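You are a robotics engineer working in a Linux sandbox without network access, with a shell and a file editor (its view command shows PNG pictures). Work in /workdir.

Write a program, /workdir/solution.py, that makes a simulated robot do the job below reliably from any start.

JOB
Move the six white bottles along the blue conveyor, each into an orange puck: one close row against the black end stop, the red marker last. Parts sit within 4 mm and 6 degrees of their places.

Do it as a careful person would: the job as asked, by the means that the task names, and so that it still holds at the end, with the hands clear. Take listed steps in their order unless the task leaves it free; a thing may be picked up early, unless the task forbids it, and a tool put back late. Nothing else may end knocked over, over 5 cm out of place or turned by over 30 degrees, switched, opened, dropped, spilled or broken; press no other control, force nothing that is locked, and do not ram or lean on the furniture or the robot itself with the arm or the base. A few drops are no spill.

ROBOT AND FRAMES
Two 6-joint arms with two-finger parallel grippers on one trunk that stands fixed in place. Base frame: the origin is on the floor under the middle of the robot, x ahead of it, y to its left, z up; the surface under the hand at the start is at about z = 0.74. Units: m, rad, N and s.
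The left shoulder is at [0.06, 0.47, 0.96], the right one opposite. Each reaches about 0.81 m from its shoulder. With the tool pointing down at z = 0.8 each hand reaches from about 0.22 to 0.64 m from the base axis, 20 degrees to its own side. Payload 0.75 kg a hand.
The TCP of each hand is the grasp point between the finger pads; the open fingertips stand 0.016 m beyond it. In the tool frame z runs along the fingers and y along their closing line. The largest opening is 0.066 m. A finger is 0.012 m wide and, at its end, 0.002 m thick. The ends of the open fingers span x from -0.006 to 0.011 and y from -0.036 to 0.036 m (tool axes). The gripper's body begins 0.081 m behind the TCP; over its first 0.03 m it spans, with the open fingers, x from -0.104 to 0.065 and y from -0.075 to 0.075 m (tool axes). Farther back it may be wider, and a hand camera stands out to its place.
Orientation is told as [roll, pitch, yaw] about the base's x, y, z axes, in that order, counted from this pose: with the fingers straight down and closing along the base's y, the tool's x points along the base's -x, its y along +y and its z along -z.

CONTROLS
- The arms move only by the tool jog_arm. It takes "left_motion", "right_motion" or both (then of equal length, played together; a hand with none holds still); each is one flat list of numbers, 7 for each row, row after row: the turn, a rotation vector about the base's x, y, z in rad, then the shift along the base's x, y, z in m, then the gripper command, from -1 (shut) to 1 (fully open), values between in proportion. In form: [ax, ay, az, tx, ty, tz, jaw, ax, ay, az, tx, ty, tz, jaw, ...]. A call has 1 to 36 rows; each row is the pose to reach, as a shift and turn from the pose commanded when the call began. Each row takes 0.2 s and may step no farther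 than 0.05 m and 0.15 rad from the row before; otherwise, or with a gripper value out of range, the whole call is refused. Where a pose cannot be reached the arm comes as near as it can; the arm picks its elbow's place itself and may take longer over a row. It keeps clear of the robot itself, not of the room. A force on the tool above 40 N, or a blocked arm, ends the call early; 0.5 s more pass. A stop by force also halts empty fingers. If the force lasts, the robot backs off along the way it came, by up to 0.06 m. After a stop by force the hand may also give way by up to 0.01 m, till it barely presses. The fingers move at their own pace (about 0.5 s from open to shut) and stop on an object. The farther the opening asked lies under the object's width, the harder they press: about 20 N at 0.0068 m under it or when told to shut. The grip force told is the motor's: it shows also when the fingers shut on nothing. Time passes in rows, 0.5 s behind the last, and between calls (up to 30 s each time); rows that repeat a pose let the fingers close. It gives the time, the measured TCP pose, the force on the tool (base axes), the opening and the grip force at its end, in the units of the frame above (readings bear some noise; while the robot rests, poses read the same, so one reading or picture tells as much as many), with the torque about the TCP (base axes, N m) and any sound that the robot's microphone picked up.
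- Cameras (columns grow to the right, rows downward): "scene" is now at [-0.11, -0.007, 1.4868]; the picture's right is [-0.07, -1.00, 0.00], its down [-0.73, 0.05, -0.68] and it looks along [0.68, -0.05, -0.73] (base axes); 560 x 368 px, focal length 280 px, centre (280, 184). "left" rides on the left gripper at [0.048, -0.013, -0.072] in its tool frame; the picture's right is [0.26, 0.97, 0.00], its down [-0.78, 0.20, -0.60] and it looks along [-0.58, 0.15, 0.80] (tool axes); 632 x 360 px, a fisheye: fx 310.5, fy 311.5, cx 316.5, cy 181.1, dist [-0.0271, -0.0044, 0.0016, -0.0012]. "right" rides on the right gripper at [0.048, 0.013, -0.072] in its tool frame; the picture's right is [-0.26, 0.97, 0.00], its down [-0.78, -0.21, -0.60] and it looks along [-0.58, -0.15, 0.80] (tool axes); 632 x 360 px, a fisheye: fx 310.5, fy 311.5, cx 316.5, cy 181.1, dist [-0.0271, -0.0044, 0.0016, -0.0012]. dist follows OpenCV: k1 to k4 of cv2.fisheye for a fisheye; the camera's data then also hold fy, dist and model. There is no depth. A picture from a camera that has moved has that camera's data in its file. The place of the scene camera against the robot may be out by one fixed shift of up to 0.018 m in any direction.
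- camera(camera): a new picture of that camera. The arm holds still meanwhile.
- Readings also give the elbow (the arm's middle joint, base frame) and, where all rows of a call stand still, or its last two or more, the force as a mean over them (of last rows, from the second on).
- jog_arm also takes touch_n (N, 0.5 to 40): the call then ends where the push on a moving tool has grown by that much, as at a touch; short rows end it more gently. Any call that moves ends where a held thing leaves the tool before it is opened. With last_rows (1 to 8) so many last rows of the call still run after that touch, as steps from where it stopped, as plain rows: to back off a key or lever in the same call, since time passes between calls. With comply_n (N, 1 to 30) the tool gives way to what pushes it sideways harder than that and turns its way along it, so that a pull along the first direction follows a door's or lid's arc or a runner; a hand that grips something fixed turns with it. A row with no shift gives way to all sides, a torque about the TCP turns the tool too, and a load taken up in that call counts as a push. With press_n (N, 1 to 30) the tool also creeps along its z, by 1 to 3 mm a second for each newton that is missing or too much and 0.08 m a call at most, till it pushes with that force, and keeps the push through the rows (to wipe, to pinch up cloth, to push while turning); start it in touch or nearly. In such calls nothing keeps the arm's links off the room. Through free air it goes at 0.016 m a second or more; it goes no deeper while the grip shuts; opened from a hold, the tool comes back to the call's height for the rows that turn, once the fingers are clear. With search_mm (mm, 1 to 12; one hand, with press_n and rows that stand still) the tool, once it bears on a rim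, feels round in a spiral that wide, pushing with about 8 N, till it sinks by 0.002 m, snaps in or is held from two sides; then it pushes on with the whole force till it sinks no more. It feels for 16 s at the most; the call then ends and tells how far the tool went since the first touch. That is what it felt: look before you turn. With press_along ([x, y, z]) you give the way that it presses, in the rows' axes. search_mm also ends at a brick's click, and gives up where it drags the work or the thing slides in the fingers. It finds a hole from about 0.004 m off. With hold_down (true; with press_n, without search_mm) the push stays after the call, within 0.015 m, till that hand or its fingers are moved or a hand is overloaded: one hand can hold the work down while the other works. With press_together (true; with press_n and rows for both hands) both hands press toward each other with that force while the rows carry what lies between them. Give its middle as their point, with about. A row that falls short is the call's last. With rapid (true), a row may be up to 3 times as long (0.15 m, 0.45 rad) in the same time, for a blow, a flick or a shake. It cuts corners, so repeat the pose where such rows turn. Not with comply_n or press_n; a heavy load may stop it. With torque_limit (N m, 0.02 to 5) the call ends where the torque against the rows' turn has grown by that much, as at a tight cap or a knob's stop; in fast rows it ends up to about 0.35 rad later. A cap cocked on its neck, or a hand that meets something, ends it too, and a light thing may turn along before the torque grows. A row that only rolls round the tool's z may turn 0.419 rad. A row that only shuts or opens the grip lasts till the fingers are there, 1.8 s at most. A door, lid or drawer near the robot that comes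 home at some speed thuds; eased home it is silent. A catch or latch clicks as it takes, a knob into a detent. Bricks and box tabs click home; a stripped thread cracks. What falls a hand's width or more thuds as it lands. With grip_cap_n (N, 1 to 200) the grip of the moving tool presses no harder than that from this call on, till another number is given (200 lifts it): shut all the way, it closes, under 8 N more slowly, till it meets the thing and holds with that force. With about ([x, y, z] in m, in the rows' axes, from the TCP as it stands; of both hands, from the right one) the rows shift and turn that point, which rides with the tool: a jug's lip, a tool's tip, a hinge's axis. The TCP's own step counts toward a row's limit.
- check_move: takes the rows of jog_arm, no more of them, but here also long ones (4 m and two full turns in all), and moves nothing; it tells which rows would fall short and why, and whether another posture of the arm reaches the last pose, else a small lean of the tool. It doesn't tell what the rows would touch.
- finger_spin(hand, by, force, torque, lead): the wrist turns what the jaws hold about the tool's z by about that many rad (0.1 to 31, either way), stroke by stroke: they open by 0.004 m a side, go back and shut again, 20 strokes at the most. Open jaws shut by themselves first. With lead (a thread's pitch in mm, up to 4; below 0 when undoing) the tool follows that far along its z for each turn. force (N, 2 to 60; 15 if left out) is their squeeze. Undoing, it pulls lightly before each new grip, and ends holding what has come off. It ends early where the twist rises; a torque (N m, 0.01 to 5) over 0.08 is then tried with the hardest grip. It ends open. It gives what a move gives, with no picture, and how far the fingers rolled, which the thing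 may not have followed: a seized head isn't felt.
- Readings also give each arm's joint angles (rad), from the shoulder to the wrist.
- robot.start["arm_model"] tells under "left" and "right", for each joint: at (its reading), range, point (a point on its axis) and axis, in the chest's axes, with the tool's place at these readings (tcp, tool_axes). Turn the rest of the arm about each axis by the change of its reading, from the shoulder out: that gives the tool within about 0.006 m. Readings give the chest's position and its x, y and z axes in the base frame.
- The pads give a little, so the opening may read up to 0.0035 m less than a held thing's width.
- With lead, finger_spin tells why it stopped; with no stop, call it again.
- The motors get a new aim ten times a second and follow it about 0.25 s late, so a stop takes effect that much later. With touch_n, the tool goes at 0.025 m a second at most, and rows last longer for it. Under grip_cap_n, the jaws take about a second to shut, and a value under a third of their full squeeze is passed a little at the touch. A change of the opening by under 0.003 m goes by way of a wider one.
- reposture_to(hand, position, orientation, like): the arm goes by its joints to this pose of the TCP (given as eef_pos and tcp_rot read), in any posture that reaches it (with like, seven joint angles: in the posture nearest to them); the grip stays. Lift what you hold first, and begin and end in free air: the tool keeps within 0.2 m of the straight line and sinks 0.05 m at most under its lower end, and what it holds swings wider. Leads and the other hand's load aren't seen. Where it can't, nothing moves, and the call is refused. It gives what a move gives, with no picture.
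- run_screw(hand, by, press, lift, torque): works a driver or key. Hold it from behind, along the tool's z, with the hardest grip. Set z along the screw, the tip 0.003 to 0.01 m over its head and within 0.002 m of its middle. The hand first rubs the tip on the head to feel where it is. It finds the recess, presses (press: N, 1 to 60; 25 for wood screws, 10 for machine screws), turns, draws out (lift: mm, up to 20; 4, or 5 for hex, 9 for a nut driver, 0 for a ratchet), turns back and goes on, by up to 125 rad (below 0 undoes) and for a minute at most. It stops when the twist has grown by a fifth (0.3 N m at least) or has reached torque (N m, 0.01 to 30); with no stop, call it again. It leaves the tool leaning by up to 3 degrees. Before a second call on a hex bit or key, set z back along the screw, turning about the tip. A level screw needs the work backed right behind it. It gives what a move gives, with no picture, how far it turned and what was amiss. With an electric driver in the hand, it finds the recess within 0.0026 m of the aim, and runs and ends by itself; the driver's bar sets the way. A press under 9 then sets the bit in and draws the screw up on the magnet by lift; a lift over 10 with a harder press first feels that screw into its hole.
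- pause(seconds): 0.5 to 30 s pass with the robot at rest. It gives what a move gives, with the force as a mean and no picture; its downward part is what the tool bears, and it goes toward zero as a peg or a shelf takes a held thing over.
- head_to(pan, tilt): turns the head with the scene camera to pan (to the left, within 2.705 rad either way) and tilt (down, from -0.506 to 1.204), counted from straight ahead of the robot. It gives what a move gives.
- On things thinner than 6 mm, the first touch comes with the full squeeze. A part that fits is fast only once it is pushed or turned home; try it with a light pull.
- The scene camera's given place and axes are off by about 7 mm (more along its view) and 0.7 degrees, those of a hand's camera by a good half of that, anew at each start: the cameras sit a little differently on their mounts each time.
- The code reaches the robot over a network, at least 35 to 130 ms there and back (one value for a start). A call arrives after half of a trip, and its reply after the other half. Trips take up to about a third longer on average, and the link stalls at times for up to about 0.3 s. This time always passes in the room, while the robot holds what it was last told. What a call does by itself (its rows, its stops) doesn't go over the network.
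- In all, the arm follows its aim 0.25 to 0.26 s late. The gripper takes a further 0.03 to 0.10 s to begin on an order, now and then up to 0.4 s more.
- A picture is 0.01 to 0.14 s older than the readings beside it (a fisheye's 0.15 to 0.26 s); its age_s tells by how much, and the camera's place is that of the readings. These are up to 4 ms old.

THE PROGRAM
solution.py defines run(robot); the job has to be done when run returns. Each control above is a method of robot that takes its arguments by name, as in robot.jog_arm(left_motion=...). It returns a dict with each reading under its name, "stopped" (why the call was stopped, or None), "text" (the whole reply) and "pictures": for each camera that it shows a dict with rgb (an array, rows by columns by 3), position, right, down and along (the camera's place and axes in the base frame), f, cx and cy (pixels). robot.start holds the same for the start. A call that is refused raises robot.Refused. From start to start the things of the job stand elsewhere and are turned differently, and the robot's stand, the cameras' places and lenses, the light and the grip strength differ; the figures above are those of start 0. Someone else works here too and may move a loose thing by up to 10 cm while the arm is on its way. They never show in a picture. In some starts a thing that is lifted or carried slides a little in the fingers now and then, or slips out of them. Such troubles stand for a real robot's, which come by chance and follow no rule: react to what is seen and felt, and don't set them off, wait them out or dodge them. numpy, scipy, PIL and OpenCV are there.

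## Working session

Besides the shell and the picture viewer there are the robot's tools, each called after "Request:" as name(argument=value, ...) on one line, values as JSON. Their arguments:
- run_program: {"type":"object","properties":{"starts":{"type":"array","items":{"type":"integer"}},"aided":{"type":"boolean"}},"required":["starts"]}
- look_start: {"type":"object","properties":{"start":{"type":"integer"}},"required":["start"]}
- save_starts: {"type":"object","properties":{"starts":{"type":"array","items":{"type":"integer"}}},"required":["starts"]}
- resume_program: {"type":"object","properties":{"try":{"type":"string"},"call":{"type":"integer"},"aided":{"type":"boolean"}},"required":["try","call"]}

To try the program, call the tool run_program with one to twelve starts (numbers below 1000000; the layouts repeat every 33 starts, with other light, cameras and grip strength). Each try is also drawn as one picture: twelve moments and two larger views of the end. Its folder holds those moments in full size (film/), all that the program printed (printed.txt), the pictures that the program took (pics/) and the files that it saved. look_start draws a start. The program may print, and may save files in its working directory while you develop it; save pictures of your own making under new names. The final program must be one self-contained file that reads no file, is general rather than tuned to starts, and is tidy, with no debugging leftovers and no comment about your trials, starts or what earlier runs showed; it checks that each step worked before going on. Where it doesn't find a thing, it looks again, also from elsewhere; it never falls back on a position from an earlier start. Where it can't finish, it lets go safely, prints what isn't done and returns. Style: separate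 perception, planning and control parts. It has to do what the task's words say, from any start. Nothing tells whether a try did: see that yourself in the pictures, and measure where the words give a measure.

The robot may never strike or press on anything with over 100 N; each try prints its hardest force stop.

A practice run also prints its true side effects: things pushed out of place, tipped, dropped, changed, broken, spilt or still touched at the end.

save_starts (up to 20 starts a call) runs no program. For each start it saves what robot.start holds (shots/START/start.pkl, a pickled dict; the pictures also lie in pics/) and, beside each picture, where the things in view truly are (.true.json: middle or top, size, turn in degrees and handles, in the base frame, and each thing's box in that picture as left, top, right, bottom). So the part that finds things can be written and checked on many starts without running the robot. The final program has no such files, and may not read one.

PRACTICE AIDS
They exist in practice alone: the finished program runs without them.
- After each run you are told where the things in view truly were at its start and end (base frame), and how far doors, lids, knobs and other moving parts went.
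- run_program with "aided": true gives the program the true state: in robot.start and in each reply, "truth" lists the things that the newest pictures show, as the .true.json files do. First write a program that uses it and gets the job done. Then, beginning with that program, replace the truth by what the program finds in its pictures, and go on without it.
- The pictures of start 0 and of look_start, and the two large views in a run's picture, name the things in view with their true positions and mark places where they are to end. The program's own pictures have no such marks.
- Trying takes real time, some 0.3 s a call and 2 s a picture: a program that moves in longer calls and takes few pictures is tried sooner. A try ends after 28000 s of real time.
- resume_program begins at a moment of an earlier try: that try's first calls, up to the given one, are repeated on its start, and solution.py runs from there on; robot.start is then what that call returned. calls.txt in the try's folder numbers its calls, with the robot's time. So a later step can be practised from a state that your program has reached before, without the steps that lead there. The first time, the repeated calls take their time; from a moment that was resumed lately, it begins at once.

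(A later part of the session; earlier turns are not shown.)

```bash
cd /workdir && cat src/c_plan.py
```

```text
# ======================================================================================
# Planning: clearances, grips, relay spots and paths
# ======================================================================================

GRIP_HEIGHT = {"puck": 0.021, "bottle": 0.0865, "marker": 0.082}
GRIP_WIDTH = {"puck": 2 * PUCK_RADIUS, "bottle": 2 * CAP_RADIUS, "marker": 2 * STEM_RADIUS}
APPROACH_OPENING = {"puck": 0.062, "bottle": 0.042, "marker": 0.04}
RELEASE_OPENING = {"puck": 0.057, "bottle": 0.035, "marker": 0.032}
STAND_OFF = 0.032
RELAY_COST = 1.0
LATER_SITE_COST = 0.4
LONGEST_SPAN = 0.601
JOINT_LOW = np.array([-2.0, -1.2, 0.55, -2.5, 0.25, -2.6])
JOINT_HIGH = np.array([2.0, 1.19, 2.7, 2.5, 2.1, 2.6])

Grip = namedtuple("Grip", "cost heading tilt")
Carry = namedtuple("Carry", "cost hand source target site")
# A site: functions for where a thing is lowered and where it is then slid to, the height of the rim
# that it has to pass, the puck that takes it, and the row that it pushes ahead.
Site = namedtuple("Site", "foot end rim puck pushed")


def table_site(spot):
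    return Site(lambda: spot, lambda: spot, 0.0, None, [])


def row_sites(world, row, shortfalls):
    """Sites for the next piece of the row: so far short of its slot, which gives the hand more room."""
    own = slot(len(row))
    free = world.lane(world.pose(row[-1]).p)[1] + 2 * PUCK_RADIUS + 0.005 if row else own + 0.009
    return [Site(world.place_on(world.belt, (0.0, max(free, own + short + 0.003), 0.0)),
                 world.place_on(world.belt, (0.0, own + short, 0.0)), RAIL_TOP, None, row) for short in shortfalls]


def puck_site(world, row, puck):
    """A bottle goes into the puck and draws it up to the row."""
    index = row.index(puck)
    return Site(world.place_on(puck, UP * PUCK_FLOOR), world.place_on(world.belt, (0.0, slot(index) + 0.0003, PUCK_FLOOR)),
                PUCK_HEIGHT - PUCK_FLOOR, puck, row[:index])


def between(start, end, count):
    return np.array(start) + np.linspace(0, 1, count)[:, None] * (np.array(end) - start)


FINGER_POINTS = np.vstack([between(tip, root, 15) for tip, root in (
    ((-0.0025, 0.0, 0.016), (-0.022, 0.005, -0.04)), ((-0.0025, 0.002, 0.016), (-0.02, 0.024, -0.04)),
    ((0.008, 0.0, 0.016), (0.02, 0.005, -0.04)), ((0.008, 0.002, 0.016), (0.02, 0.024, -0.04)))] + [KNUCKLE_CORNERS])
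BODY_POINTS = np.vstack([box_corners((-0.025, 0.025), np.linspace(-0.075, 0.075, 11), (-0.081, -0.111)),
                         box_corners((-0.104, -0.08, -0.05), (-0.025, 0.0, 0.025), (-0.081, -0.125)),
                         box_corners((-0.035, 0.035), (-0.035, 0.0, 0.035), (-0.11, -0.14, -0.2))])
CAMERA_POINTS = np.vstack([box_corners((0.039,), (-0.011, 0.011), (-0.066,)), box_corners((0.056,), (-0.011, 0.011), (-0.073,)),
                           box_corners((0.065,), (-0.011, 0.011), (-0.086,)), box_corners((0.045,), (-0.011, 0.011), (-0.095,))])


def hand_points(hand, opening):
    finger = FINGER_POINTS + (0, opening / 2, 0)
    camera = CAMERA_POINTS + (0, 0.013 if hand == "right" else -0.013, 0)
    return np.vstack([finger, finger * (1, -1, 1), BODY_POINTS, camera])


def load_points(kind):
    angles = np.linspace(0, 2 * np.pi, 12, endpoint=False)
    return np.vstack([ring(radius, z, angles) for radius, low, high in SHAPES[kind] for z in (low, high)])


def outside(excess):
    """The signed distance from a box or cylinder, given by how much each of its bounds is passed."""
    return length(np.maximum(excess, 0)) + np.minimum(excess.max(axis=-1), 0)


class Obstacles:
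    """The table, the conveyor, the card behind it and the things, apart from some."""

    def __init__(self, world, *apart_from):
        self.to_belt = world.pose(world.belt).inverse()
        cylinders = []
        for thing in world.known():
            if thing not in apart_from and not thing.holder:
                pose = world.pose(thing)
                cylinders += [(*pose.p[:2], radius, pose.p[2] + high) for radius, _, high in SHAPES[thing.kind]]
                if thing.kind == "bottle":
                    cylinders.append((*pose.p[:2], BOTTLE_RADIUS, pose.p[2] + CAP_LOW - 0.003))
        self.cylinders = np.array(cylinders).reshape(-1, 4)

    def distance(self, points):
        x, y, z = (self.to_belt @ points).T
        along = np.abs(y - BELT_LENGTH / 2 + 0.025) - BELT_LENGTH / 2 - 0.025
        gaps = [points[:, 2] - TABLE_Z,
                outside(np.stack([np.abs(x) - FRAME_HALF_WIDTH, along, z], -1)),
                outside(np.stack([np.abs(np.abs(x) - RAIL_OUTER) - (RAIL_OUTER - RAIL_INNER), along, z - RAIL_TOP], -1)),
                outside(np.stack([np.abs(x) - FRAME_HALF_WIDTH, np.abs(y + STOP_THICKNESS / 2) - STOP_THICKNESS / 2,
                                  z - STOP_HEIGHT], -1)),
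                0.9 * (0.055 + 0.5 * (points[:, 2] - TABLE_Z) - x)]
        if len(self.cylinders):
            radial = length(points[:, None, :2] - self.cylinders[:, :2]) - self.cylinders[:, 2]
            gaps.append(outside(np.stack([radial, points[:, 2:] - self.cylinders[:, 3]], -1)).min(axis=1))
        return np.min(gaps, axis=0)

    def clearance(self, points):
        return self.distance(points).min()


def reachable(joints):
    return bool(np.all(joints > JOINT_LOW) and np.all(joints < JOINT_HIGH))


def bearing(hand, point):
    return np.arctan2(*(point - SHOULDER[hand])[1::-1])


def least_tilt(hand, point):
    """About how far the fingers must swing outward to reach a point."""
    return np.arcsin(np.clip((length((point - SHOULDER[hand])[..., :2]) - 0.575) / 0.21, 0, 1))


def tilt_cost(tilt):
    return 1.5 * tilt ** 2 + 25 * np.maximum(tilt - 0.52, 0) ** 2


def gripping(kind, foot, grip):
    """The tool's pose with its pads on a thing that stands at the foot."""
    axes = tool_axes(grip.heading, grip.tilt)
    return Pose(foot + UP * GRIP_HEIGHT[kind] - axes @ PAD, axes)


def backed_off(tool, distance):
    return tool.shifted(-distance * tool.R[:, 2])


def stand_off(tool):
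    """The pose from which the open fingers go in straight, their tips well over the thing's top."""
    return backed_off(tool, STAND_OFF / -tool.R[2, 2])


def best_grip(world, hand, kind, stations, tilt, opening, rise):
    """The heading that leaves the hand the most room at each station, a foot with its obstacles."""
    points, grips = hand_points(hand, opening), []
    wanted = np.tile(np.where(points[:, 2] > 0.0, 0.006, np.where(points[:, 2] > -0.02, 0.009, 0.016)), 3)
    for swing in np.radians(np.arange(-90, 91, 10)):
        grip, costs = Grip(0.0, bearing(hand, stations[0][0]) + swing, tilt), []
        for foot, obstacles in stations:
            tool = gripping(kind, foot, grip)
            if not all(reachable(world.joints_for(hand, pose)) for pose in (tool, tool.shifted(UP * rise), stand_off(tool))):
                break
            gaps = obstacles.distance(np.vstack([pose @ points for pose in (tool, backed_off(tool, 0.015), stand_off(tool))]))
            if gaps.min() < 0.0005:
                break
            joints = world.joints_for(hand, tool)
            costs.append(3 * max(0.0, (1 - gaps / wanted).max()) ** 2 + 0.12 * swing ** 2
                         + 4 * max(0.0, 0.8 - joints[2]) ** 2 + 3 * max(0.0, 0.5 - joints[4]) ** 2)
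        else:
            grips.append(grip._replace(cost=max(costs)))
    return min(grips, default=None)


def plan_carry(world, thing, start, site, hand):
    """The best grips at both ends for one hand to carry a thing upright from start to the site, or None."""
    obstacles, carries, kind = Obstacles(world, thing), [], thing.kind
    foot, end = site.foot(), site.end()
    stations = [(foot, obstacles)]
    if site.rim:
        ahead = [puck for puck in site.pushed if length(world.pose(puck).p - end) < 2 * PUCK_RADIUS - 0.006]
        stations.append((end, Obstacles(world, thing, *ahead)))
    top = max(start[2], foot[2]) + PUCK_HEIGHT + 0.012
    least = max(least_tilt(hand, start), least_tilt(hand, foot))
    for tilt in np.radians(np.arange(0, 58, 5)):
        if carries and tilt_cost(tilt) + 0.3 > min(carry.cost for carry in carries):
            break
        if tilt < least - 0.15:
            continue
        target = best_grip(world, hand, kind, stations, tilt, RELEASE_OPENING[kind], top - foot[2])
        source = target and best_grip(world, hand, kind, [(start, obstacles)], tilt, APPROACH_OPENING[kind], top - start[2])
        if source:
            carries.append(Carry(source.cost + target.cost + tilt_cost(tilt), hand, source, target, site))
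    return cheapest(carries)


def plan_shift(world, thing, site):
    """The best grip to slide a thing a little way to the site's end without lifting it, or None."""
    stations, carries = [(foot, Obstacles(world, thing)) for foot in (world.pose(thing).p, site.end())], []
    for hand in HANDS:
        for tilt in np.radians(np.arange(0, 58, 5)):
            grip = best_grip(world, hand, thing.kind, stations, tilt, APPROACH_OPENING[thing.kind], 0.01)
            carries.append(grip and Carry(grip.cost + tilt_cost(tilt), hand, grip, grip, site))
    return cheapest(carries)


def cheapest(carries):
    return min(filter(None, carries), key=lambda carry: carry.cost, default=None)


def nearer_hand(point):
    return min(HANDS, key=lambda hand: length(point - SHOULDER[hand]))


def table_spots(world, thing, foot, giver, taker):
    """Free spots on the table on the way to the foot that suit both hands, the handiest first."""
    start, belt = world.pose(thing).p, world.pose(world.belt).p
    spots = grid((0.28, belt[0] - 0.085), (-0.4, 0.41), TABLE_Z, 0.015)
    others = np.array([world.pose(other).p for other in world.known() if other is not thing])
    others = others[others[:, 2] < BELT_Z - 0.02]
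    room = length(spots[:, None] - others).min(axis=1) if len(others) else np.ones(len(spots))
    cost = 1.5 * (length(spots - start) + length(spots - foot)) + 12 * np.maximum(0.12 - room, 0)
    for hand, end in ((giver, start), (taker, foot)):
        here, there = least_tilt(hand, spots), least_tilt(hand, end)
        cost += tilt_cost(np.maximum(here, there)) + 0.5 * np.maximum(there - here - 0.3, 0)
    usable = (room > 0.07) & (length(spots - start) > 0.05)
    spots, cost, chosen = spots[usable], cost[usable], []
    for spot in spots[np.argsort(cost)]:
        if len(chosen) < 10 and all(length(spot - other) > 0.05 for other in chosen):
            chosen.append(spot)
    return chosen


def plan_route(world, thing, sites):
    """The first carry of the best way to one of the sites: direct, or by way of the table and the other hand."""
    def arrival(start, hands):
        best = None
        for rank, site in enumerate(sites):
            if best is None or best.cost > LATER_SITE_COST * rank + 0.5:
                carry = cheapest(plan_carry(world, thing, start, site, hand) for hand in hands)
                best = cheapest([best, carry and carry._replace(cost=carry.cost + LATER_SITE_COST * rank)])
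        return best

    start = world.pose(thing).p
    direct = arrival(start, HANDS)
    if direct and direct.cost < 1.5 * RELAY_COST:
        return direct
    routes, giver, taker = [], nearer_hand(start), nearer_hand(sites[0].foot())
    for count, spot in enumerate(table_spots(world, thing, sites[0].foot(), giver, taker)):
        if count >= 2 and (routes or direct):
            break
        second = arrival(spot, HANDS)
        first = second and cheapest(plan_carry(world, thing, start, table_site(spot), hand) for hand in HANDS)
        if first:
            routes.append(first._replace(cost=first.cost + second.cost + RELAY_COST))
    return cheapest(routes + [direct])


def plan_put_away(world, thing, hand):
    """A free spot on the table for the thing in the hand, with the grip to set it there, or None."""
    own, here = world.own_pose(thing), world.pose(thing).p
    tilt = np.arctan2(-own.R[0, 2], -own.R[2, 2])
    for spot in table_spots(world, thing, here * (0.8, 1, 1), hand, hand):
        grip = best_grip(world, hand, thing.kind, [(spot, Obstacles(world, thing))], tilt, RELEASE_OPENING[thing.kind], 0.03)
        if grip:
            return table_site(spot), grip
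    return None


def plan_view(world, hand, spot, swing, distance):
    """A reachable pose, clear of everything, from which the hand's camera sees the spot, or None."""
    obstacles, points = Obstacles(world), hand_points(hand, MAX_OPENING)
    floor = TABLE_Z if hand in world.aligned else BELT_Z + BOTTLE_HEIGHT
    options = [(tilt, share * swing) for tilt in np.radians(np.arange(0, 51, 10)) for share in (1, 0.75, 0.5, 0.25, 0)]
    for tilt, turned in sorted(options, key=lambda option: option[0] + 0.6 * abs(option[1] - swing)):
        axes = tool_axes(bearing(hand, spot) + turned, tilt)
        eye = Pose(R=axes) @ world.mounts[hand]
        tool = Pose(spot - distance * unit(eye.R[:, 2] + 0.3 * axes[:, 2]) - eye.p, axes)
        while min(obstacles.clearance(tool @ points), (tool @ points)[:, 2].min() - floor) < 0.05 and tool.p[2] < 1.1:
            tool = tool.shifted(UP * 0.005)
        if reachable(world.joints_for(hand, tool)):
            return tool
    return None


def rest_pose(hand):
    side = np.sign(SHOULDER[hand][1])
    return Pose((0.38, 0.4 * side, 0.99), tool_axes(-0.3 * side, 0.0))


def park_pose(hand):
    return Pose((0.3, 0.55 * np.sign(SHOULDER[hand][1]), 1.1), TOOL_DOWN)


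def straight(start, end, step):
    """Poses along the straight way, without the first."""
    count = int(np.ceil(max(length(end.p - start.p) / step, length(start.turn_to(end)) / (4 * step), 1)))
    return [start.toward(end, (k + 1) / count) for k in range(count)]


def transit(world, hand, goal, load=None):
    """Poses from the tool's own to the goal, just high enough over all that lies on the way."""
    start, obstacles = world.tool(hand), Obstacles(world)
    points, margin, step = hand_points(hand, world.opening[hand]), 0.035, 0.03
    if load:
        points = np.vstack([points, world.own_pose(load) @ load_points(load.kind)])
        margin, step = 0.012, 0.016
    first, last = world.joints[hand], world.joints_for(hand, goal, LONGEST_SPAN)
    count = int(max(length(goal.p - start.p) / 0.008, np.abs(last - first).max() / 0.04)) + 2
    poses = [world.tool_at(hand, joints) for joints in between(first, last, count)]
    if length((goal.p - start.p)[:2]) < 0.012 and length(start.turn_to(goal)) < 0.1:
        return straight(start, goal, step)
    lowest = []
    for pose in poses:
        height = min(start.p[2], goal.p[2])
        while (gap := obstacles.clearance(pose @ points + UP * (height - pose.p[2]))) < margin and height < 1.1:
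            height += max(margin - gap, 0.002)
        lowest.append(height)
    lowest[0], lowest[-1] = max(lowest[0], start.p[2]), max(lowest[-1], goal.p[2])
    along = np.r_[0, np.cumsum([length((b.p - a.p)[:2]) for a, b in zip(poses, poses[1:])])]
    apart = np.maximum(np.abs(along[:, None] - along) - 0.02, 0)
    heights = (np.array(lowest) - (1.2 if load else 0.3) * apart).max(axis=1)
    corners = [start] + [pose.shifted(UP * (height - pose.p[2])) for pose, height in zip(poses, heights)] + [goal]
    return resampled(corners, step)


def resampled(corners, step):
    """Poses at an even pace along the corners, without the first."""
    marks = np.r_[0, np.cumsum([max(length(b.p - a.p), length(a.turn_to(b)) / 4, 1e-9) for a, b in zip(corners, corners[1:])])]
    places = np.interp(np.linspace(0, marks[-1], int(marks[-1] / step) + 2)[1:], marks, np.arange(len(marks)))
    return [corners[int(at)].toward(corners[min(int(at) + 1, len(corners) - 1)], at % 1) for at in places]
```

```bash
cd /workdir && cat src/d_ctrl.py src/e_job.py
```

```text
# ======================================================================================
# Control: moving soft arms precisely, and the skills built on that
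# ======================================================================================


class Trouble(Exception):
    """A step did not work; the job takes stock and goes on from what it finds."""


def droop(hand, joints, loaded):
    """How far each joint sags under gravity, and how far friction makes it trail its aim."""
    _, fore, tool = links(hand, joints)
    outward = about_z(joints[0])[:, 0]
    wrist = tool.p - WRIST_TO_TCP * tool.R[:, 2]
    elbow_out, wrist_out, tool_out = (np.array([fore.p, wrist, tool.p]) - SHOULDER[hand]) @ outward
    torque = np.cross(tool.p - wrist, -UP)
    load = 0.0035 * loaded
    sag = np.array([0.0, 0.0163 * elbow_out + 0.0192 * wrist_out + (0.0158 + load) * tool_out,
                    0.0295 * (wrist_out - elbow_out) + (0.0046 + load) * (tool_out - elbow_out),
                    0.045 * torque @ fore.R[:, 2], 0.037 * torque @ (fore.R @ about_z(joints[3]))[:, 1], 0.0])
    return sag, np.array([0.0046, 0.62 * abs(sag[1]), 0.008, 0.002, 0.0016, 0.0044])


class Arm:
    """Drives one arm so that its tool truly gets to the poses asked, in spite of sag and friction."""

    def __init__(self, robot, world, hand):
        self.robot, self.world, self.hand = robot, world, hand
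        self.aim, self.aim_known = None, False
        self.opening = self.free_opening = MAX_OPENING
        self.reply = robot.start

    def take(self, reply):
        self.reply = reply
        self.world.note(reply)

    @property
    def tool(self):
        return self.world.tool(self.hand)

    @property
    def joints(self):
        return self.world.joints[self.hand]

    def call(self, control, **arguments):
        try:
            self.take(getattr(self.robot, control)(**arguments))
        except self.robot.Refused as refusal:
            raise Trouble(f"a move of the {self.hand} arm was refused: {refusal}") from None
        if self.reply["stopped"]:
            self.aim, self.aim_known = self.aim_for(self.joints), False
            raise Trouble(f"the {self.hand} arm {self.reply['stopped']}")

    def reposture(self, pose):
        """Go by the joints to a pose as the motors read it; afterwards the commanded pose is known."""
        angles = Rotation.from_matrix(pose.R @ TOOL_DOWN).as_euler("xyz")
        self.call("reposture_to", hand=self.hand, position=pose.p.tolist(), orientation=angles.tolist(),
                  like=np.insert(inverse(self.hand, pose), 2, 0.0).tolist())
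        self.aim, self.aim_known = pose, True

    def aim_for(self, joints, way=0.0):
        """The command that brings the joints to these readings, each coming the way given."""
        sag, play = droop(self.hand, joints, any(thing.holder == self.hand for thing in self.world.things))
        return forward(self.hand, joints - sag + play * way)

    def send(self, aims):
        steps, last = [], self.aim
        for aim in aims:
            steps += straight(last, aim, 0.036)
            last = aim
        for first in range(0, len(steps), 36):
            part = steps[first:first + 36]
            rows = [np.r_[self.aim.turn_to(aim), aim.p - self.aim.p, 2 * self.opening / MAX_OPENING - 1] for aim in part]
            self.call("jog_arm", **{self.hand + "_motion": np.concatenate(rows).tolist()})
            self.aim = part[-1]

    def steer(self, course):
        """Take the joints through the readings given, leading each by its friction."""
        aims, last, way = [], self.joints, np.zeros(6)
        for joints in course:
            moving = np.abs(joints - last) > 0.0015
            way[moving] = np.sign(joints - last)[moving]
            last = np.where(moving, joints, last)
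            aims.append(self.aim_for(joints, way))
        self.send(aims + aims[-1:])

    def follow(self, poses):
        self.steer([self.world.joints_for(self.hand, pose, LONGEST_SPAN) for pose in poses])

    def move(self, *corners, step=0.012):
        """Go straight through the poses given."""
        self.follow(resampled([self.tool, *corners], step))

    def travel(self, goal, load=None):
        """Go to the goal over whatever lies between."""
        self.follow(transit(self.world, self.hand, goal, load))

    def swing(self, point, shift):
        """Shift a point of the tool a little sideways by the wrist alone, whose joints answer the most finely."""
        wrist, weights, here = np.eye(6)[3:5], np.array([1.0, 1.0, 0.4]), self.tool @ point
        slopes = 1e5 * weights * [self.world.tool_at(self.hand, self.joints + 1e-5 * axis) @ point - here for axis in wrist]
        change = np.linalg.solve(slopes @ slopes.T + 0.03 ** 2 * np.eye(2), slopes @ (weights * shift))
        self.steer([self.joints + change @ wrist])

    def settle(self, goal, point, tolerance, height_tolerance):
        """Nudge a point of the tool to where the goal has it. Gives what is left."""
        for attempt in range(4):
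            error = goal @ point - self.tool @ point
            if abs(error[2]) > height_tolerance or sideways(error) > 0.005:
                self.move(goal.shifted(np.clip(0.15 * attempt * error, -0.002, 0.002)))
            elif sideways(error) > tolerance * (1 + 0.25 * attempt):
                self.swing(point, error)
        return goal @ point - self.tool @ point

    def set_opening(self, opening):
        self.opening = min(opening, MAX_OPENING)
        self.send([self.aim] * 3)

    def holds(self, thing):
        return abs(self.world.opening[self.hand] + 0.001 - GRIP_WIDTH[thing.kind]) < 0.004


class Hands:
    """Looking, picking up and setting down, each with its checks."""

    def __init__(self, robot):
        self.robot, self.world = robot, World(robot.start)
        self.arms = {hand: Arm(robot, self.world, hand) for hand in HANDS}
        self.active = None

    def picture(self, camera):
        return Picture(self.robot.camera(camera=camera)["pictures"][camera])

    def look(self, camera):
        self.world.observe(camera, self.picture(camera))

    def use(self, hand):
        """Give one arm the workspace."""
        if self.active not in (None, hand):
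            self.arms[self.active].travel(rest_pose(self.active))
        self.active = hand
        return self.arms[hand]

    def park(self):
        """Take both arms out of the scene camera's view."""
        for hand in sorted(HANDS, key=lambda hand: hand != self.active):
            arm, pose = self.arms[hand], park_pose(hand)
            if arm.aim is None or self.world.belt.base is None:
                arm.reposture(pose)
            elif length(arm.tool.p - pose.p) > 0.05:
                self.active = hand
                arm.travel(pose)
        self.active = None

    def overview(self, pan=0.0, tilt=0.8):
        self.park()
        self.robot.head_to(pan=pan, tilt=tilt)
        self.robot.pause(seconds=0.5)
        self.look("scene")

    def view(self, hand, spot, swing, distance):
        """Look at a spot with a hand's camera, if that can get there."""
        pose = plan_view(self.world, hand, spot, swing, distance)
        if pose:
            self.use(hand).travel(pose)
            self.look(hand)

    def watch(self):
        """Look with the active hand until nothing in view moves any more."""
        world = self.world
        for _ in range(4):
            before = {thing: world.pose(thing).p for thing in world.standing()}
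            self.robot.pause(seconds=0.5)
            self.look(self.active)
            if all(thing in before and length(world.pose(thing).p - before[thing]) < 0.002 for thing in world.standing()):
                return

    def pick(self, thing, hand, grip):
        arm, world, kind = self.use(hand), self.world, thing.kind
        arm.opening = arm.free_opening = APPROACH_OPENING[kind]
        expected = world.pose(thing).p
        arm.travel(stand_off(gripping(kind, expected, grip)))
        self.look(hand)
        standing = world.pose(thing)
        if not thing.confirmed or length(standing.p - expected) > 0.009:
            world.doubt(thing, sliding(0.005))
            raise Trouble(f"{thing.name} is not where it was")
        goal = gripping(kind, standing.p, grip)
        arm.move(backed_off(goal, 0.026), goal, step=0.009)
        if length(goal @ PAD - arm.tool @ PAD) > 0.008 or length(arm.settle(goal, PAD, 0.0018, 0.003)) > 0.005:
            world.doubt(thing, sliding(0.005))
            raise Trouble(f"the fingers did not get round {thing.name}")
        arm.set_opening(0.0)
        if not arm.holds(thing):
            world.doubt(thing, sliding(0.01))
            raise Trouble(f"the fingers missed {thing.name}")
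        own = arm.tool.inverse() @ standing
        own = own.shifted((0, -(own @ (UP * GRIP_HEIGHT[kind]))[1], 0))
        world.attach(thing, hand, own, held_doubt(0.001, 0.008) + (0, 0.0002, 0, 0.005, 0, 0.005))

    def holding(self, thing, foot, grip):
        """The tool's pose at which the held thing stands upright at the foot."""
        own, axes = self.world.own_pose(thing), tool_axes(grip.heading, grip.tilt)
        axes = turn(np.cross(axes @ own.R[:, 2], UP)) @ axes
        return Pose(foot - axes @ own.p, axes)

    def hover(self, thing, site, grip):
        """Take the held thing over its site, and measure both."""
        arm, world = self.arms[thing.holder], self.world
        for _ in range(3):
            arm.travel(self.holding(thing, site.foot() + UP * (site.rim + 0.013), grip), thing)
            if not arm.holds(thing):
                raise Trouble(f"{thing.name} has left the fingers")
            world.observe_load(thing, self.picture(arm.hand))
            if not thing.confirmed:
                continue
            if (site.puck and site.puck.missing) or not world.has_room(thing, site.foot(), 0.003):
                raise Trouble(f"the place for {thing.name} has changed")
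            pose = world.pose(thing)
            if sideways(pose.p - site.foot()) < 0.007 and pose.lean() < 0.09:
                return
        raise Trouble(f"{thing.name} sits badly in the fingers")

    def guide(self, thing, grip, *feet, step):
        """Take the held thing's foot through the points given."""
        self.arms[thing.holder].move(*(self.holding(thing, foot, grip) for foot in feet), step=step)

    def centre(self, thing, grip, foot):
        """Bring the held thing's foot exactly over a point."""
        self.arms[thing.holder].settle(self.holding(thing, foot, grip), self.world.own_pose(thing).p, 0.0009, 0.0035)

    def thread(self, thing, site, grip):
        """Bring the held thing's foot in below the rim round its site."""
        for offset in [np.zeros(3)] * 2 + list(ring(0.0018, 0.0, np.radians([0, 180, 90, 270]))):
            self.hover(thing, site, grip)
            foot = site.foot() + offset
            self.guide(thing, grip, foot + UP * (site.rim + 0.005), step=0.005)
            self.centre(thing, grip, foot + UP * (site.rim + 0.005))
            self.guide(thing, grip, foot + UP * 0.35 * site.rim, step=0.003)
            if self.world.pose(thing).p[2] < foot[2] + 0.7 * site.rim:
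                return
        raise Trouble(f"{thing.name} does not go in")

    def slide_home(self, thing, site, grip):
        """Slide the held thing to the site's end, just over the floor, and measure that it is there."""
        world = self.world
        start, end = world.pose(thing).p, site.end() + UP * 0.002
        self.guide(thing, grip, (*start[:2], end[2] + 0.002), end, step=0.004)
        world.push_row(site.pushed, world.pose(thing).p)
        if site.puck:
            world.nest(thing, site.puck)
        if thing.kind != "puck":
            world.observe_load(thing, self.picture(thing.holder))
        self.centre(thing, grip, site.end() + UP * 0.001)

    def set_down(self, thing, site, grip):
        """Lower the held thing at the site and leave it there."""
        if site.rim:
            self.thread(thing, site, grip)
            self.slide_home(thing, site, grip)
        else:
            self.hover(thing, site, grip)
            self.guide(thing, grip, site.foot() + UP * 0.003, step=0.005)
            self.guide(thing, grip, self.world.pose(thing).p * (1, 1, 0) + UP * (site.foot()[2] - 0.0015), step=0.005)
        self.release(thing, site)

    def release(self, thing, site):
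        """Let go, draw back and see that the thing stands."""
        arm, world = self.arms[thing.holder], self.world
        here, floor = world.pose(thing).p, site.end()[2]
        if here[2] > floor + 0.008:
            raise Trouble(f"{thing.name} rests on something")
        arm.free_opening = RELEASE_OPENING[thing.kind]
        arm.set_opening(arm.free_opening)
        world.put(thing, Pose((*here[:2], floor)), sliding(0.002))
        if site.puck:
            world.nest(thing, site.puck)
        arm.move(stand_off(arm.tool))
        self.look(arm.hand)
        if not thing.confirmed:
            world.doubt(thing, sliding(0.005))
            raise Trouble(f"{thing.name} is not seen where it was set down")

    def get_clear(self):
        """Back the active hand away from whatever it has met, and see how things stand."""
        arm, world, load = self.arms[self.active], self.world, self.world.load()
        self.robot.pause(seconds=0.5)
        arm.set_opening(arm.opening)
        if load and arm.holds(load):
            arm.move(arm.tool.shifted(UP * 0.035))
        else:
            if load:
                foot = world.pose(load).p
                world.put(load, Pose((*foot[:2], BELT_Z if abs(world.lane(foot)[0]) < RAIL_INNER else TABLE_Z)), sliding(0.02))
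                load.missing = True
            arm.set_opening(max(arm.free_opening, world.opening[arm.hand]))
            arm.move(backed_off(arm.tool, 0.035))
        if not arm.aim_known:
            arm.reposture(arm.aim_for(arm.joints).shifted(UP * 0.01))
        if not world.load():
            self.watch()

    def put_away(self):
        """Stand the held thing on a free spot of the table."""
        load = self.world.load()
        plan = plan_put_away(self.world, load, load.holder)
        if plan is None:
            raise Trouble(f"there is no room to set {load.name} down")
        self.set_down(load, *plan)


# ======================================================================================
# The job
# ======================================================================================

BATCH = 3
PLACE_TOLERANCE = 0.0025
PUCK_SHORTFALLS = (0.0015, 0.01, 0.02, 0.03, 0.045)
MAX_TROUBLES = 25
MAX_CORRECTIONS = 4
HEAD_POSES = ((0.0, 0.8), (0.0, 0.95), (0.25, 0.7), (-0.25, 0.7))


class Job:
    """Decides each next carry from how things stand, so that it can go on after any trouble."""

    def __init__(self, robot):
        self.robot, self.hands = robot, Hands(robot)
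        self.world = self.hands.world
        self.corrections = 0
        self.checked = False

    def lane(self, thing):
        return self.world.lane(self.world.pose(thing).p)

    def on_belt(self, things):
        standing = [thing for thing in self.world.standing() if thing in things and self.lane(thing)[2] > -0.02]
        return sorted(standing, key=lambda thing: self.lane(thing)[1])

    def row(self):
        """The pucks that stand in line behind the stop."""
        pucks = self.on_belt(self.world.pucks)
        return [puck for index, puck in enumerate(pucks) if self.lane(puck)[1] < slot(index) + 0.07]

    def lost(self):
        return [thing for thing in self.world.things if thing.base is None or thing.missing]

    def misplacement(self, thing, index):
        return sideways(self.lane(thing) - (0.0, slot(index), 0.0))

    # Looking.

    def survey(self):
        hands, world = self.hands, self.world
        for pan, tilt in HEAD_POSES:
            if world.belt.base is None:
                hands.overview(pan, tilt)
        if world.belt.base is None:
            raise Trouble("the conveyor is not to be seen")
        belt = world.pose(world.belt)
        middle = np.array([belt.p[0] - 0.13, 0.04, TABLE_Z])
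        for hand, side, own_end in (("left", 1, (belt @ (-0.03, 0.66, 0.0), 0.5, 0.24)), ("right", -1, (belt @ (0.0, 0.03, 0.0), -1.2, 0.2))):
            for along, swing in ((0.04, -0.4), (0.0, 0.2), (0.15, -0.8), (-0.08, -0.2)):
                if hand not in world.aligned:
                    hands.view(hand, middle + (0, side * along, 0), side * swing, 0.28)
            if hand not in world.aligned:
                raise Trouble(f"the {hand} camera and the scene camera do not agree")
            hands.view(hand, *own_end)

    def search(self):
        """Look for whatever is unaccounted for, from more and more places."""
        hands, world = self.hands, self.world
        belt = world.pose(world.belt)
        last_seen = [(world.pose(thing).p, swing, 0.26) for thing in self.lost() if thing.base is not None for swing in (0.5, -0.7)]
        lane = [(belt @ (0.0, along, 0.03), 0.0, 0.24) for along in (0.75, 0.55, 0.3, 0.1)]
        table = [(belt @ (-0.17, along, TABLE_Z - BELT_Z), 0.0, 0.3) for along in (0.0, 0.2, 0.4, 0.6, 0.8)]
        for view in last_seen + [None] + lane + table:
            if not self.lost():
                return
            if view:
                hands.view(nearer_hand(view[0]), *view)
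            else:
                hands.overview()

    def check_row(self):
        """Measure the finished row afresh."""
        world = self.world
        for thing in self.on_belt(world.things):
            world.doubt(thing, sliding(0.001))
        for index in (5.5, 3.5, 1.5, 0):
            self.hands.view("right", world.pose(world.belt) @ (0.0, slot(index), 0.04), -0.3, 0.17)
        self.checked = True

    # Carrying.

    def bring(self, thing, sites):
        """Carry a thing to one of the sites, or half way for the other hand."""
        carry = plan_route(self.world, thing, sites)
        if carry is None:
            raise Trouble(f"{thing.name} is out of reach")
        self.checked = False
        self.hands.pick(thing, carry.hand, carry.source)
        self.hands.set_down(thing, carry.site, carry.target)

    def spare(self, things, used):
        """The next of these things to take: from the table if one is there, and as near the stop as may be."""
        free = [thing for thing in self.world.standing() if thing in things and thing not in used]
        if not free:
            raise Trouble(f"a {things[0].kind} is not to be found")
        start = SHOULDER["right"]
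        return min(free, key=lambda thing: length(self.world.pose(thing).p - start) + (self.lane(thing)[2] > -0.02))

    def step(self):
        """Do the next piece of the job, three pucks and three bottles at a time. False once none is left."""
        world, row = self.world, self.row()
        bottles = [world.bottle_in(puck) for puck in row]
        empty = [puck for puck, bottle in zip(row, bottles) if not bottle]
        if len(row) < min(BOTTLES, (len(row) - len(empty)) // BATCH * BATCH + BATCH):
            self.bring(self.spare(world.pucks, row), row_sites(world, row, PUCK_SHORTFALLS))
        elif empty:
            self.bring(self.spare(world.bottles, bottles), [puck_site(world, row, empty[0])])
        elif not self.on_belt([world.marker]) or self.misplacement(world.marker, BOTTLES) > 0.02:
            self.bring(self.spare([world.marker], []), row_sites(world, row, (0.0,)))
        elif not self.checked:
            self.check_row()
        else:
            return self.correct(row, bottles)
        return True

    def correct(self, row, bottles):
        """Shift a piece of the finished row that is off its place. False if none is, or it is no use trying again."""
        world, pieces = self.world, [*zip(row, bottles), (world.marker, world.marker)]
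        off = [index for index, piece in enumerate(pieces) if any(self.misplacement(part, index) > PLACE_TOLERANCE for part in piece)]
        if not off or self.corrections == MAX_CORRECTIONS:
            return False
        self.corrections += 1
        crowded = [index for index in off if self.lane(pieces[index][0])[1] < slot(index)]
        index = crowded[-1] if crowded else off[0]
        thing = pieces[index][1]
        site = puck_site(world, row, row[index]) if index < BOTTLES else row_sites(world, row, (0.0,))[0]
        shift = plan_shift(world, thing, site)
        if shift is None:
            raise Trouble(f"{thing.name} is out of reach")
        self.checked = False
        self.hands.pick(thing, shift.hand, shift.source)
        self.hands.slide_home(thing, site, shift.target)
        self.hands.release(thing, site)
        return True

    def recover(self):
        if self.hands.active:
            self.hands.get_clear()
        if self.world.load():
            self.hands.put_away()

    def work(self):
        surveyed, troubled = False, False
        for _ in range(MAX_TROUBLES):
            try:
                if troubled:
                    self.recover()
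                if not surveyed:
                    self.survey()
                    surveyed = True
                self.search()
                while self.step():
                    self.search()
                return
            except Trouble as trouble:
                print(f"Trouble: {trouble}")
                troubled = True

    def run(self):
        for hand in HANDS:
            self.world.observe_fingers(hand, Picture(self.robot.start["pictures"][hand]))
        self.work()
        self.hands.park()


def run(robot):
    Job(robot).run()
```

```bash
cd /workdir && cat devlog.py exp5.py t20.py dv.py snap.py ed.py
```

```text
# ---- development wrapper
import pickle, time, traceback
LOG = []
_print = print
_out = open('out.txt', 'w')
def print(*a): _print(*a, file=_out, flush=True)
def _slim(r):
    r = dict(r); r.pop('text', None)
    if r.get('pictures'):
        r['pictures'] = {c: dict(p, rgb=cv2.imencode('.png', np.ascontiguousarray(p['rgb']))[1].tobytes()) for c, p in r['pictures'].items()}
    return r
class Logged:
    def __init__(s, robot):
        s._r = robot; s.start = robot.start; s.Refused = robot.Refused; s.truth = robot.start.get('truth'); s.n = 0
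        LOG.append(('start', {}, _slim(robot.start)))
    def __getattr__(s, name):
        def call(**kw):
            s.n += 1
            try:
                r = getattr(s._r, name)(**kw)
            except s.Refused as e:
                LOG.append((name, kw, str(e))); raise
            LOG.append((name, kw, _slim(r)))
            s.truth = r.get('truth')
            if r.get('stopped'): print('   STOPPED', s.n, r['stopped'])
            return r
        return call
_KIND = {'orange puck': 'puck', 'white bottle': 'bottle', 'red lot marker': 'marker'}
def mm(v): return np.round(np.asarray(v) * 1000, 1).tolist()
def true_of(robot, world, thing):
    c = [x for x in robot.truth or [] if _KIND.get(x['name']) == thing.kind]
    p = world.pose(thing) @ (UP * HEIGHT[thing.kind] / 2)
    if not c: return 'est %s' % mm(p)
    x = min(c, key=lambda x: length(p - x['centre']))
    return 'true %s t%s err %s' % ([round(v * 1000) for v in x['centre']], x['tilt'], mm(p - x['centre']))
def _wrap(owner, name, after, before=None):
    f = owner[name] if isinstance(owner, dict) else getattr(owner, name)
    def g(*a, **k):
        b = before(*a, **k) if before else None
        r = f(*a, **k)
        after(r, b, *a, **k)
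        return r
    if isinstance(owner, dict): owner[name] = g
    else: setattr(owner, name, g)
_R = {}
def _st(w): return ''.join('-' if t.base is None else 'C' if t.confirmed else 'M' if t.missing else '.' for t in w.things)
def _obs(r, b, w, cam, pic):
    print('  ', _R['r'].n, 'look', cam, _st(w), mm(w.pose(w.belt).p[:2]) if w.belt.base is not None else None)
_wrap(World, 'observe', _obs)
_wrap(globals(), 'plan_route', lambda r, b, w, t, foot: print(_R['r'].n, t.name, mm(w.pose(t).p), '->', r and (r.hand, mm(r.site.foot()), mm(r.site.end())[1], round(float(r.cost), 2), np.degrees([r.source.heading, r.target.heading, r.target.tilt]).round().tolist())))
def _held(w): return next((t for t in w.things if t.holder), None)
def _tr(w): return true_of(_R['r'], w, _held(w)) if _held(w) else ''
_wrap(Arm, 'settle', lambda r, b, a, goal, point, *_: print('   settle', b[1], mm(r), a.robot.n - b[0], _tr(a.world)), lambda a, goal, point, *_: (a.robot.n, mm(goal @ point - a.tool @ point)))
_wrap(Hands, 'pick', lambda r, b, h, t, hand, g: print('   gripped', h.world.opening[hand], h.arms[hand].reply[hand + '_grasp_force'], _tr(h.world)))
_wrap(World, 'observe_load', lambda r, b, w, t, pic: print('   held', t.confirmed, 'shift', mm(w.own_pose(t).p - b.p), 'turn', np.degrees(b.turn_to(w.own_pose(t))).round(1).tolist(), 'lean %.1f' % np.degrees(w.pose(t).lean()), _tr(w)), lambda w, t, pic: w.own_pose(t))
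_wrap(Hands, 'guide', lambda r, b, h, t, g, *feet, **_: print('   guide', mm(h.world.pose(t).p - feet[-1]), _tr(h.world), h.arms[t.holder].reply[t.holder + '_wrist_force']))
_wrap(Hands, 'release', lambda r, b, h, t, site: print('   placed', true_of(h.robot, h.world, t), 'off', mm(h.world.pose(t).p - site.end())))
_wrap(globals(), 'plan_shift', lambda r, b, w, t, site: print(_R['r'].n, 'SHIFT', t.name, r and (r.hand, round(float(r.cost), 2))))
_wrap(Job, 'check_row', lambda r, b, j: print('   ROW', [mm(j.lane(t)[:2] - (0, slot(k))) for k, t in enumerate(j.row() + [j.world.marker])], [mm(j.lane(t)[:2] - (0, slot(k))) for k, t in enumerate(j.on_belt(j.world.bottles))]))
_run = run
def run(robot):
    t0 = time.time()
    try:
        _R['r'] = Logged(robot); _run(_R['r'])
    except Exception:
        print(traceback.format_exc())
    finally:
        print('sim', next(l[2]['time_s'] for l in LOG[::-1] if isinstance(l[2], dict) and 'time_s' in l[2]), 'calls', len(LOG), 'pictures', sum(l[0] == 'camera' for l in LOG), 'real', round(time.time() - t0), 'cpu', round(time.process_time()))
        if type(robot).__name__ != 'Replay': pickle.dump(LOG, open('log.pkl', 'wb'))
        _out.close(); _print('done')

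def _drops(robot):
    job = Job(robot); hands, world = job.hands, job.world
    rng = np.random.default_rng(int(robot.start['left_eef_pos'][0] * 1e4))
    for hand in HANDS: world.observe_fingers(hand, Picture(robot.start['pictures'][hand]))
    job.survey()
    done = []
    for k, kind in enumerate(('bottle', 'puck', 'bottle', 'puck', 'marker')):
        try:
            thing = job.spare([t for t in world.things if t.kind == kind and t not in done], [])
            done.append(thing)
            hand = nearer_hand(world.pose(thing).p)
            if kind == 'bottle': y = world.pose(thing).p[1] - 0.02
            else: y = -0.25 + 0.05 * k if hand == 'right' else 0.12
            along = world.lane(np.array([0.6, y, 0.8]))[1]
            site = table_site(world.pose(world.belt) @ (-0.1, along, TABLE_Z - BELT_Z))
            carry = plan_carry(world, thing, world.pose(thing).p, Site(world.place_on(world.belt, (0, along, 0.06)), world.place_on(world.belt, (0, along, 0.06)), 0, None, []), hand)
            hands.pick(thing, hand, carry.source)
            across = -rng.uniform(0.012, 0.05)
            foot = world.pose(world.belt) @ (across, along, RAIL_TOP + 0.014)
            arm = hands.arms[hand]
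            arm.travel(hands.holding(thing, foot, carry.target), thing)
            arm.set_opening(GRIP_WIDTH[kind] + 0.012)
            world.put(thing, Pose((*foot[:2], BELT_Z if across > -0.027 else TABLE_Z)), sliding(0.02)); thing.missing = True
            arm.move(backed_off(arm.tool, 0.045))
            robot.pause(seconds=2)
            hands.look(hand)
            odd = [x for x in robot.truth if _KIND.get(x['name']) == kind]
            x = min(odd, key=lambda x: sideways(np.array(x['centre']) - foot) - 0.2 * (x['tilt'] > 3)) if odd else None
            print('DROP', kind, mm(across), robot.n, x)
            for swing in (0.5, -0.7):
                hands.view(hand, foot * (1, 1, 0) + UP * 0.79, swing, 0.24)
            if x: hands.view(hand, np.array(x['centre']), 0.0, 0.18)
        except Exception:
            print(traceback.format_exc())
    hands.overview()
    for x in robot.truth:
        if x['tilt'] > 3 and x['name'] in _KIND:
            print('FALLEN', robot.n, x)
            c = np.array(x['centre'])
            hands.view(nearer_hand(c), c, 0.3, 0.2)
    hands.park()
_run = _drops
from dv import *
def fix(w):
    for t in w.things+[w.belt]:
        for k,v in (('upset',False),('fallen',False),('shown',0)):
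            if not hasattr(t,k): setattr(t,k,v)
ims=[]
for run in sys.argv[1:]:
    for i,cam,_ in snaps(run):
        if cam=='scene' or i<24: continue
        w,cam,data,truth=look(run,i); fix(w); pic=S.Picture(data)
        w.observe(cam,pic); eye=w.eye(cam,pic)
        odd=[x for x in truth if x['name'] in KIND and (x['tilt']>3 or abs(x['centre'][2]-0.828)<0.002) and x['centre'][0]<w.pose(w.belt).p[0]+0.05]
        odd=[x for x in odd if pic.contains(pic.project(eye.inverse()@np.array(x['centre'])),15) and np.linalg.norm(eye.p-x['centre'])<0.45]
        used=[]; todo=[]
        for x in odd:
            t=min((t for t in w.known() if t.kind==KIND[x['name']] and t not in used),key=lambda t:min(np.linalg.norm(w.middle(t)-x['centre']),0.045 if t.missing else 9))
            used.append(t); t.upset=True; todo.append((t,x,t.missing))
        for t,x,m in todo: t.missing=True
        for t,x,m in todo:
            hid=w.hidden(w.screens(cam,[w.belt]),eye,np.array([x['centre']])+S.box_corners((-.012,.012),(-.012,.012),(0,.012))).mean()
            t0=time.time(); w.locate(t,cam,pic); dt=time.time()-t0
            s=f"{run[4:]}:{i} {t.kind} d{np.linalg.norm(eye.p-x['centre']):.2f} hid{hid:.1f} tilt{x['tilt']} {'M' if m else 'a'} {dt:.1f}s "
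            if t.missing: s+='-- not found'
            else:
                y=min((y for y in truth if KIND.get(y['name'])==t.kind),key=lambda y:np.linalg.norm(w.middle(t)-y['centre']))
                s+=f"{'F' if t.fallen else 'S'} err {(w.middle(t)-y['centre'])*1000} lean {np.degrees(w.pose(t).lean()):.0f}/{y['tilt']} sup {t.support}/{t.shown}"
                if abs(np.degrees(w.pose(t).lean())-y['tilt'])>10 or np.linalg.norm(w.middle(t)-y['centre'])>0.015: s+=' <<<<'
            if hid<0.9 or not t.missing: print(s,flush=True)
import os; os.environ["OMP_NUM_THREADS"]=os.environ["OPENBLAS_NUM_THREADS"]="1"
import sys,pickle,json,time,types,numpy as np,cv2
from PIL import Image
np.set_printoptions(suppress=True,precision=1,linewidth=200)
import glob
def rundir(run): return sorted(glob.glob(f'/workdir/runs/{run}*'),key=len)[0]
def load():
    m=types.ModuleType('sol'); sys.modules['sol']=m
    for f in sorted(glob.glob('/workdir/src/[a-e]_*.py')): exec(compile(open(f).read(),f,'exec'),m.__dict__)
    return m
S=load()
def sheet(ims,cols,name='/workdir/v/a.png'):
    h=max(i.shape[0] for i in ims); w=max(i.shape[1] for i in ims); rows=(len(ims)+cols-1)//cols
    W=np.zeros((rows*h,cols*w,3),np.uint8)
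    for i,m in enumerate(ims): W[i//cols*h:i//cols*h+m.shape[0],i%cols*w:i%cols*w+m.shape[1]]=m
    Image.fromarray(W).save(name)
def draw(w,cam,data,s=1,owners=None):
    pic=S.Picture(data); im=cv2.resize(data['rgb'],None,fx=s,fy=s,interpolation=cv2.INTER_CUBIC)
    for e in w.edges(cam,pic,owners or [w.belt]+w.known(),w.belief.mean,2.5):
        for p,m,sh in zip(e.pixels,e.misfit,e.sharp):
            cv2.circle(im,tuple(np.round((p+.5)*s-.5).astype(int).tolist()),0 if s<1.5 else 1,(255,0,255) if not sh else (0,255,0) if abs(m)<1.5 else (255,255,0),-1)
    return im
KIND={'orange puck':'puck','white bottle':'bottle','red lot marker':'marker'}
def errs(w,truth):
    out=[]
    for t in w.known():
        c=[x for x in truth if KIND.get(x['name'])==t.kind]
        if not c: continue
        p=w.pose(t)@[0,0,.014 if t.kind=='puck' else .048]
        d=min((p-np.array(x['centre']) for x in c),key=np.linalg.norm); out.append((t,d))
    return out
def loadlog(run):
    d=rundir(run)
    L=pickle.load(open(d+'/log.pkl','rb'))
    for n,k,r in L:
        if isinstance(r,dict):
            for p in (r.get('pictures') or {}).values(): p['rgb']=cv2.imdecode(np.frombuffer(p['rgb'],np.uint8),1)
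    return L
def pics(run,idx,cols=2,s=1):
    L=loadlog(run); ims=[]
    for i in idx:
        im=list(L[i][2]['pictures'].values())[0]['rgb']; im=cv2.resize(im,None,fx=s,fy=s,interpolation=cv2.INTER_AREA if s<1 else cv2.INTER_CUBIC)
        cv2.putText(im,str(i),(5,20),0,0.7,(255,255,0),2); ims.append(im)
    sheet(ims,cols)
def snaps(run):
    d=rundir(run)
    return pickle.load(open(d+'/snaps.pkl','rb'))
_LC={}
def look(run,i,which=0):
    if run not in _LC: _LC[run]=(pickle.load(open(rundir(run)+'/log.pkl','rb')),snaps(run))
    L,sn=_LC[run]
    _,cam,w=[s for s in sn if s[0]==i][which]
    r=L[i][2]; p=r['pictures'][cam]
    w=pickle.loads(w)
    if not hasattr(w,'aligned'): w.aligned={'left','right'}
    return w,cam,dict(p,rgb=cv2.imdecode(np.frombuffer(p['rgb'],np.uint8),1)),r.get('truth')
def st(w): return ''.join('-' if t.base is None else 'C' if t.confirmed else 'M' if t.missing else '.' for t in w.things)
def label(im,t):
    cv2.putText(im,str(t),(5,20),0,0.6,(255,255,0),2); return im
import os; os.environ["OMP_NUM_THREADS"]=os.environ["OPENBLAS_NUM_THREADS"]="1"
# replays a run with its own solution.py; saves the world before each look
import sys,os,types,copy,pickle,glob,numpy as np,cv2
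def loadlog(d):
    L=pickle.load(open(d+'/log.pkl','rb'))
    return L
def dec(r):
    r=dict(r)
    if r.get('pictures'): r['pictures']={c:dict(p,rgb=cv2.imdecode(np.frombuffer(p['rgb'],np.uint8),1)) for c,p in r['pictures'].items()}
    return r
class Replay:
    class Refused(Exception): pass
    def __init__(s,L): s.L=L; s.i=0; s.start=dec(L[0][2])
    def __getattr__(s,name):
        def call(**kw):
            s.i+=1
            if s.i>=len(s.L) or s.L[s.i][0]!=name: raise SystemExit('diverged at %d'%s.i)
            r=s.L[s.i][2]
            if isinstance(r,str): raise s.Refused(r)
            return dec(r)
        return call
for run in sys.argv[1:]:
    d=glob.glob(f'/workdir/runs/{run}*')[0]
    os.makedirs('/tmp/rp'+run,exist_ok=True); os.chdir('/tmp/rp'+run)
    m=types.ModuleType('sol'); sys.modules['sol']=m
    exec(compile(open(d+'/solution.py').read(),'solution.py','exec'),m.__dict__)
    R=Replay(loadlog(d)); snaps=[]
    f=m.World.observe
    def g(w,cam,pic,*a,**k):
        snaps.append((R.i,cam,pickle.dumps(w)))
        return f(w,cam,pic,*a,**k)
    m.World.observe=g
    try: m.run(R)
    except SystemExit as e: print(e)
    pickle.dump(snaps,open(d+'/snaps.pkl','wb')); print(run,len(snaps),R.i,len(R.L))
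class Ed:
    def __init__(s,p): s.p='/workdir/'+p; s.s=open(s.p).read()
    def rep(s,a,b):
        assert s.s.count(a)==1,(s.s.count(a),a); s.s=s.s.replace(a,b); return s
    def between(s,a,b,new):
        assert s.s.count(a)==1,(s.s.count(a),a)
        i=s.s.index(a); j=s.s.index(b,i) if b else len(s.s); s.s=s.s[:i]+new+s.s[j:]; return s
    def __enter__(s): return s
    def __exit__(s,t,*a):
        if t is None: open(s.p,'w').write(s.s)
```

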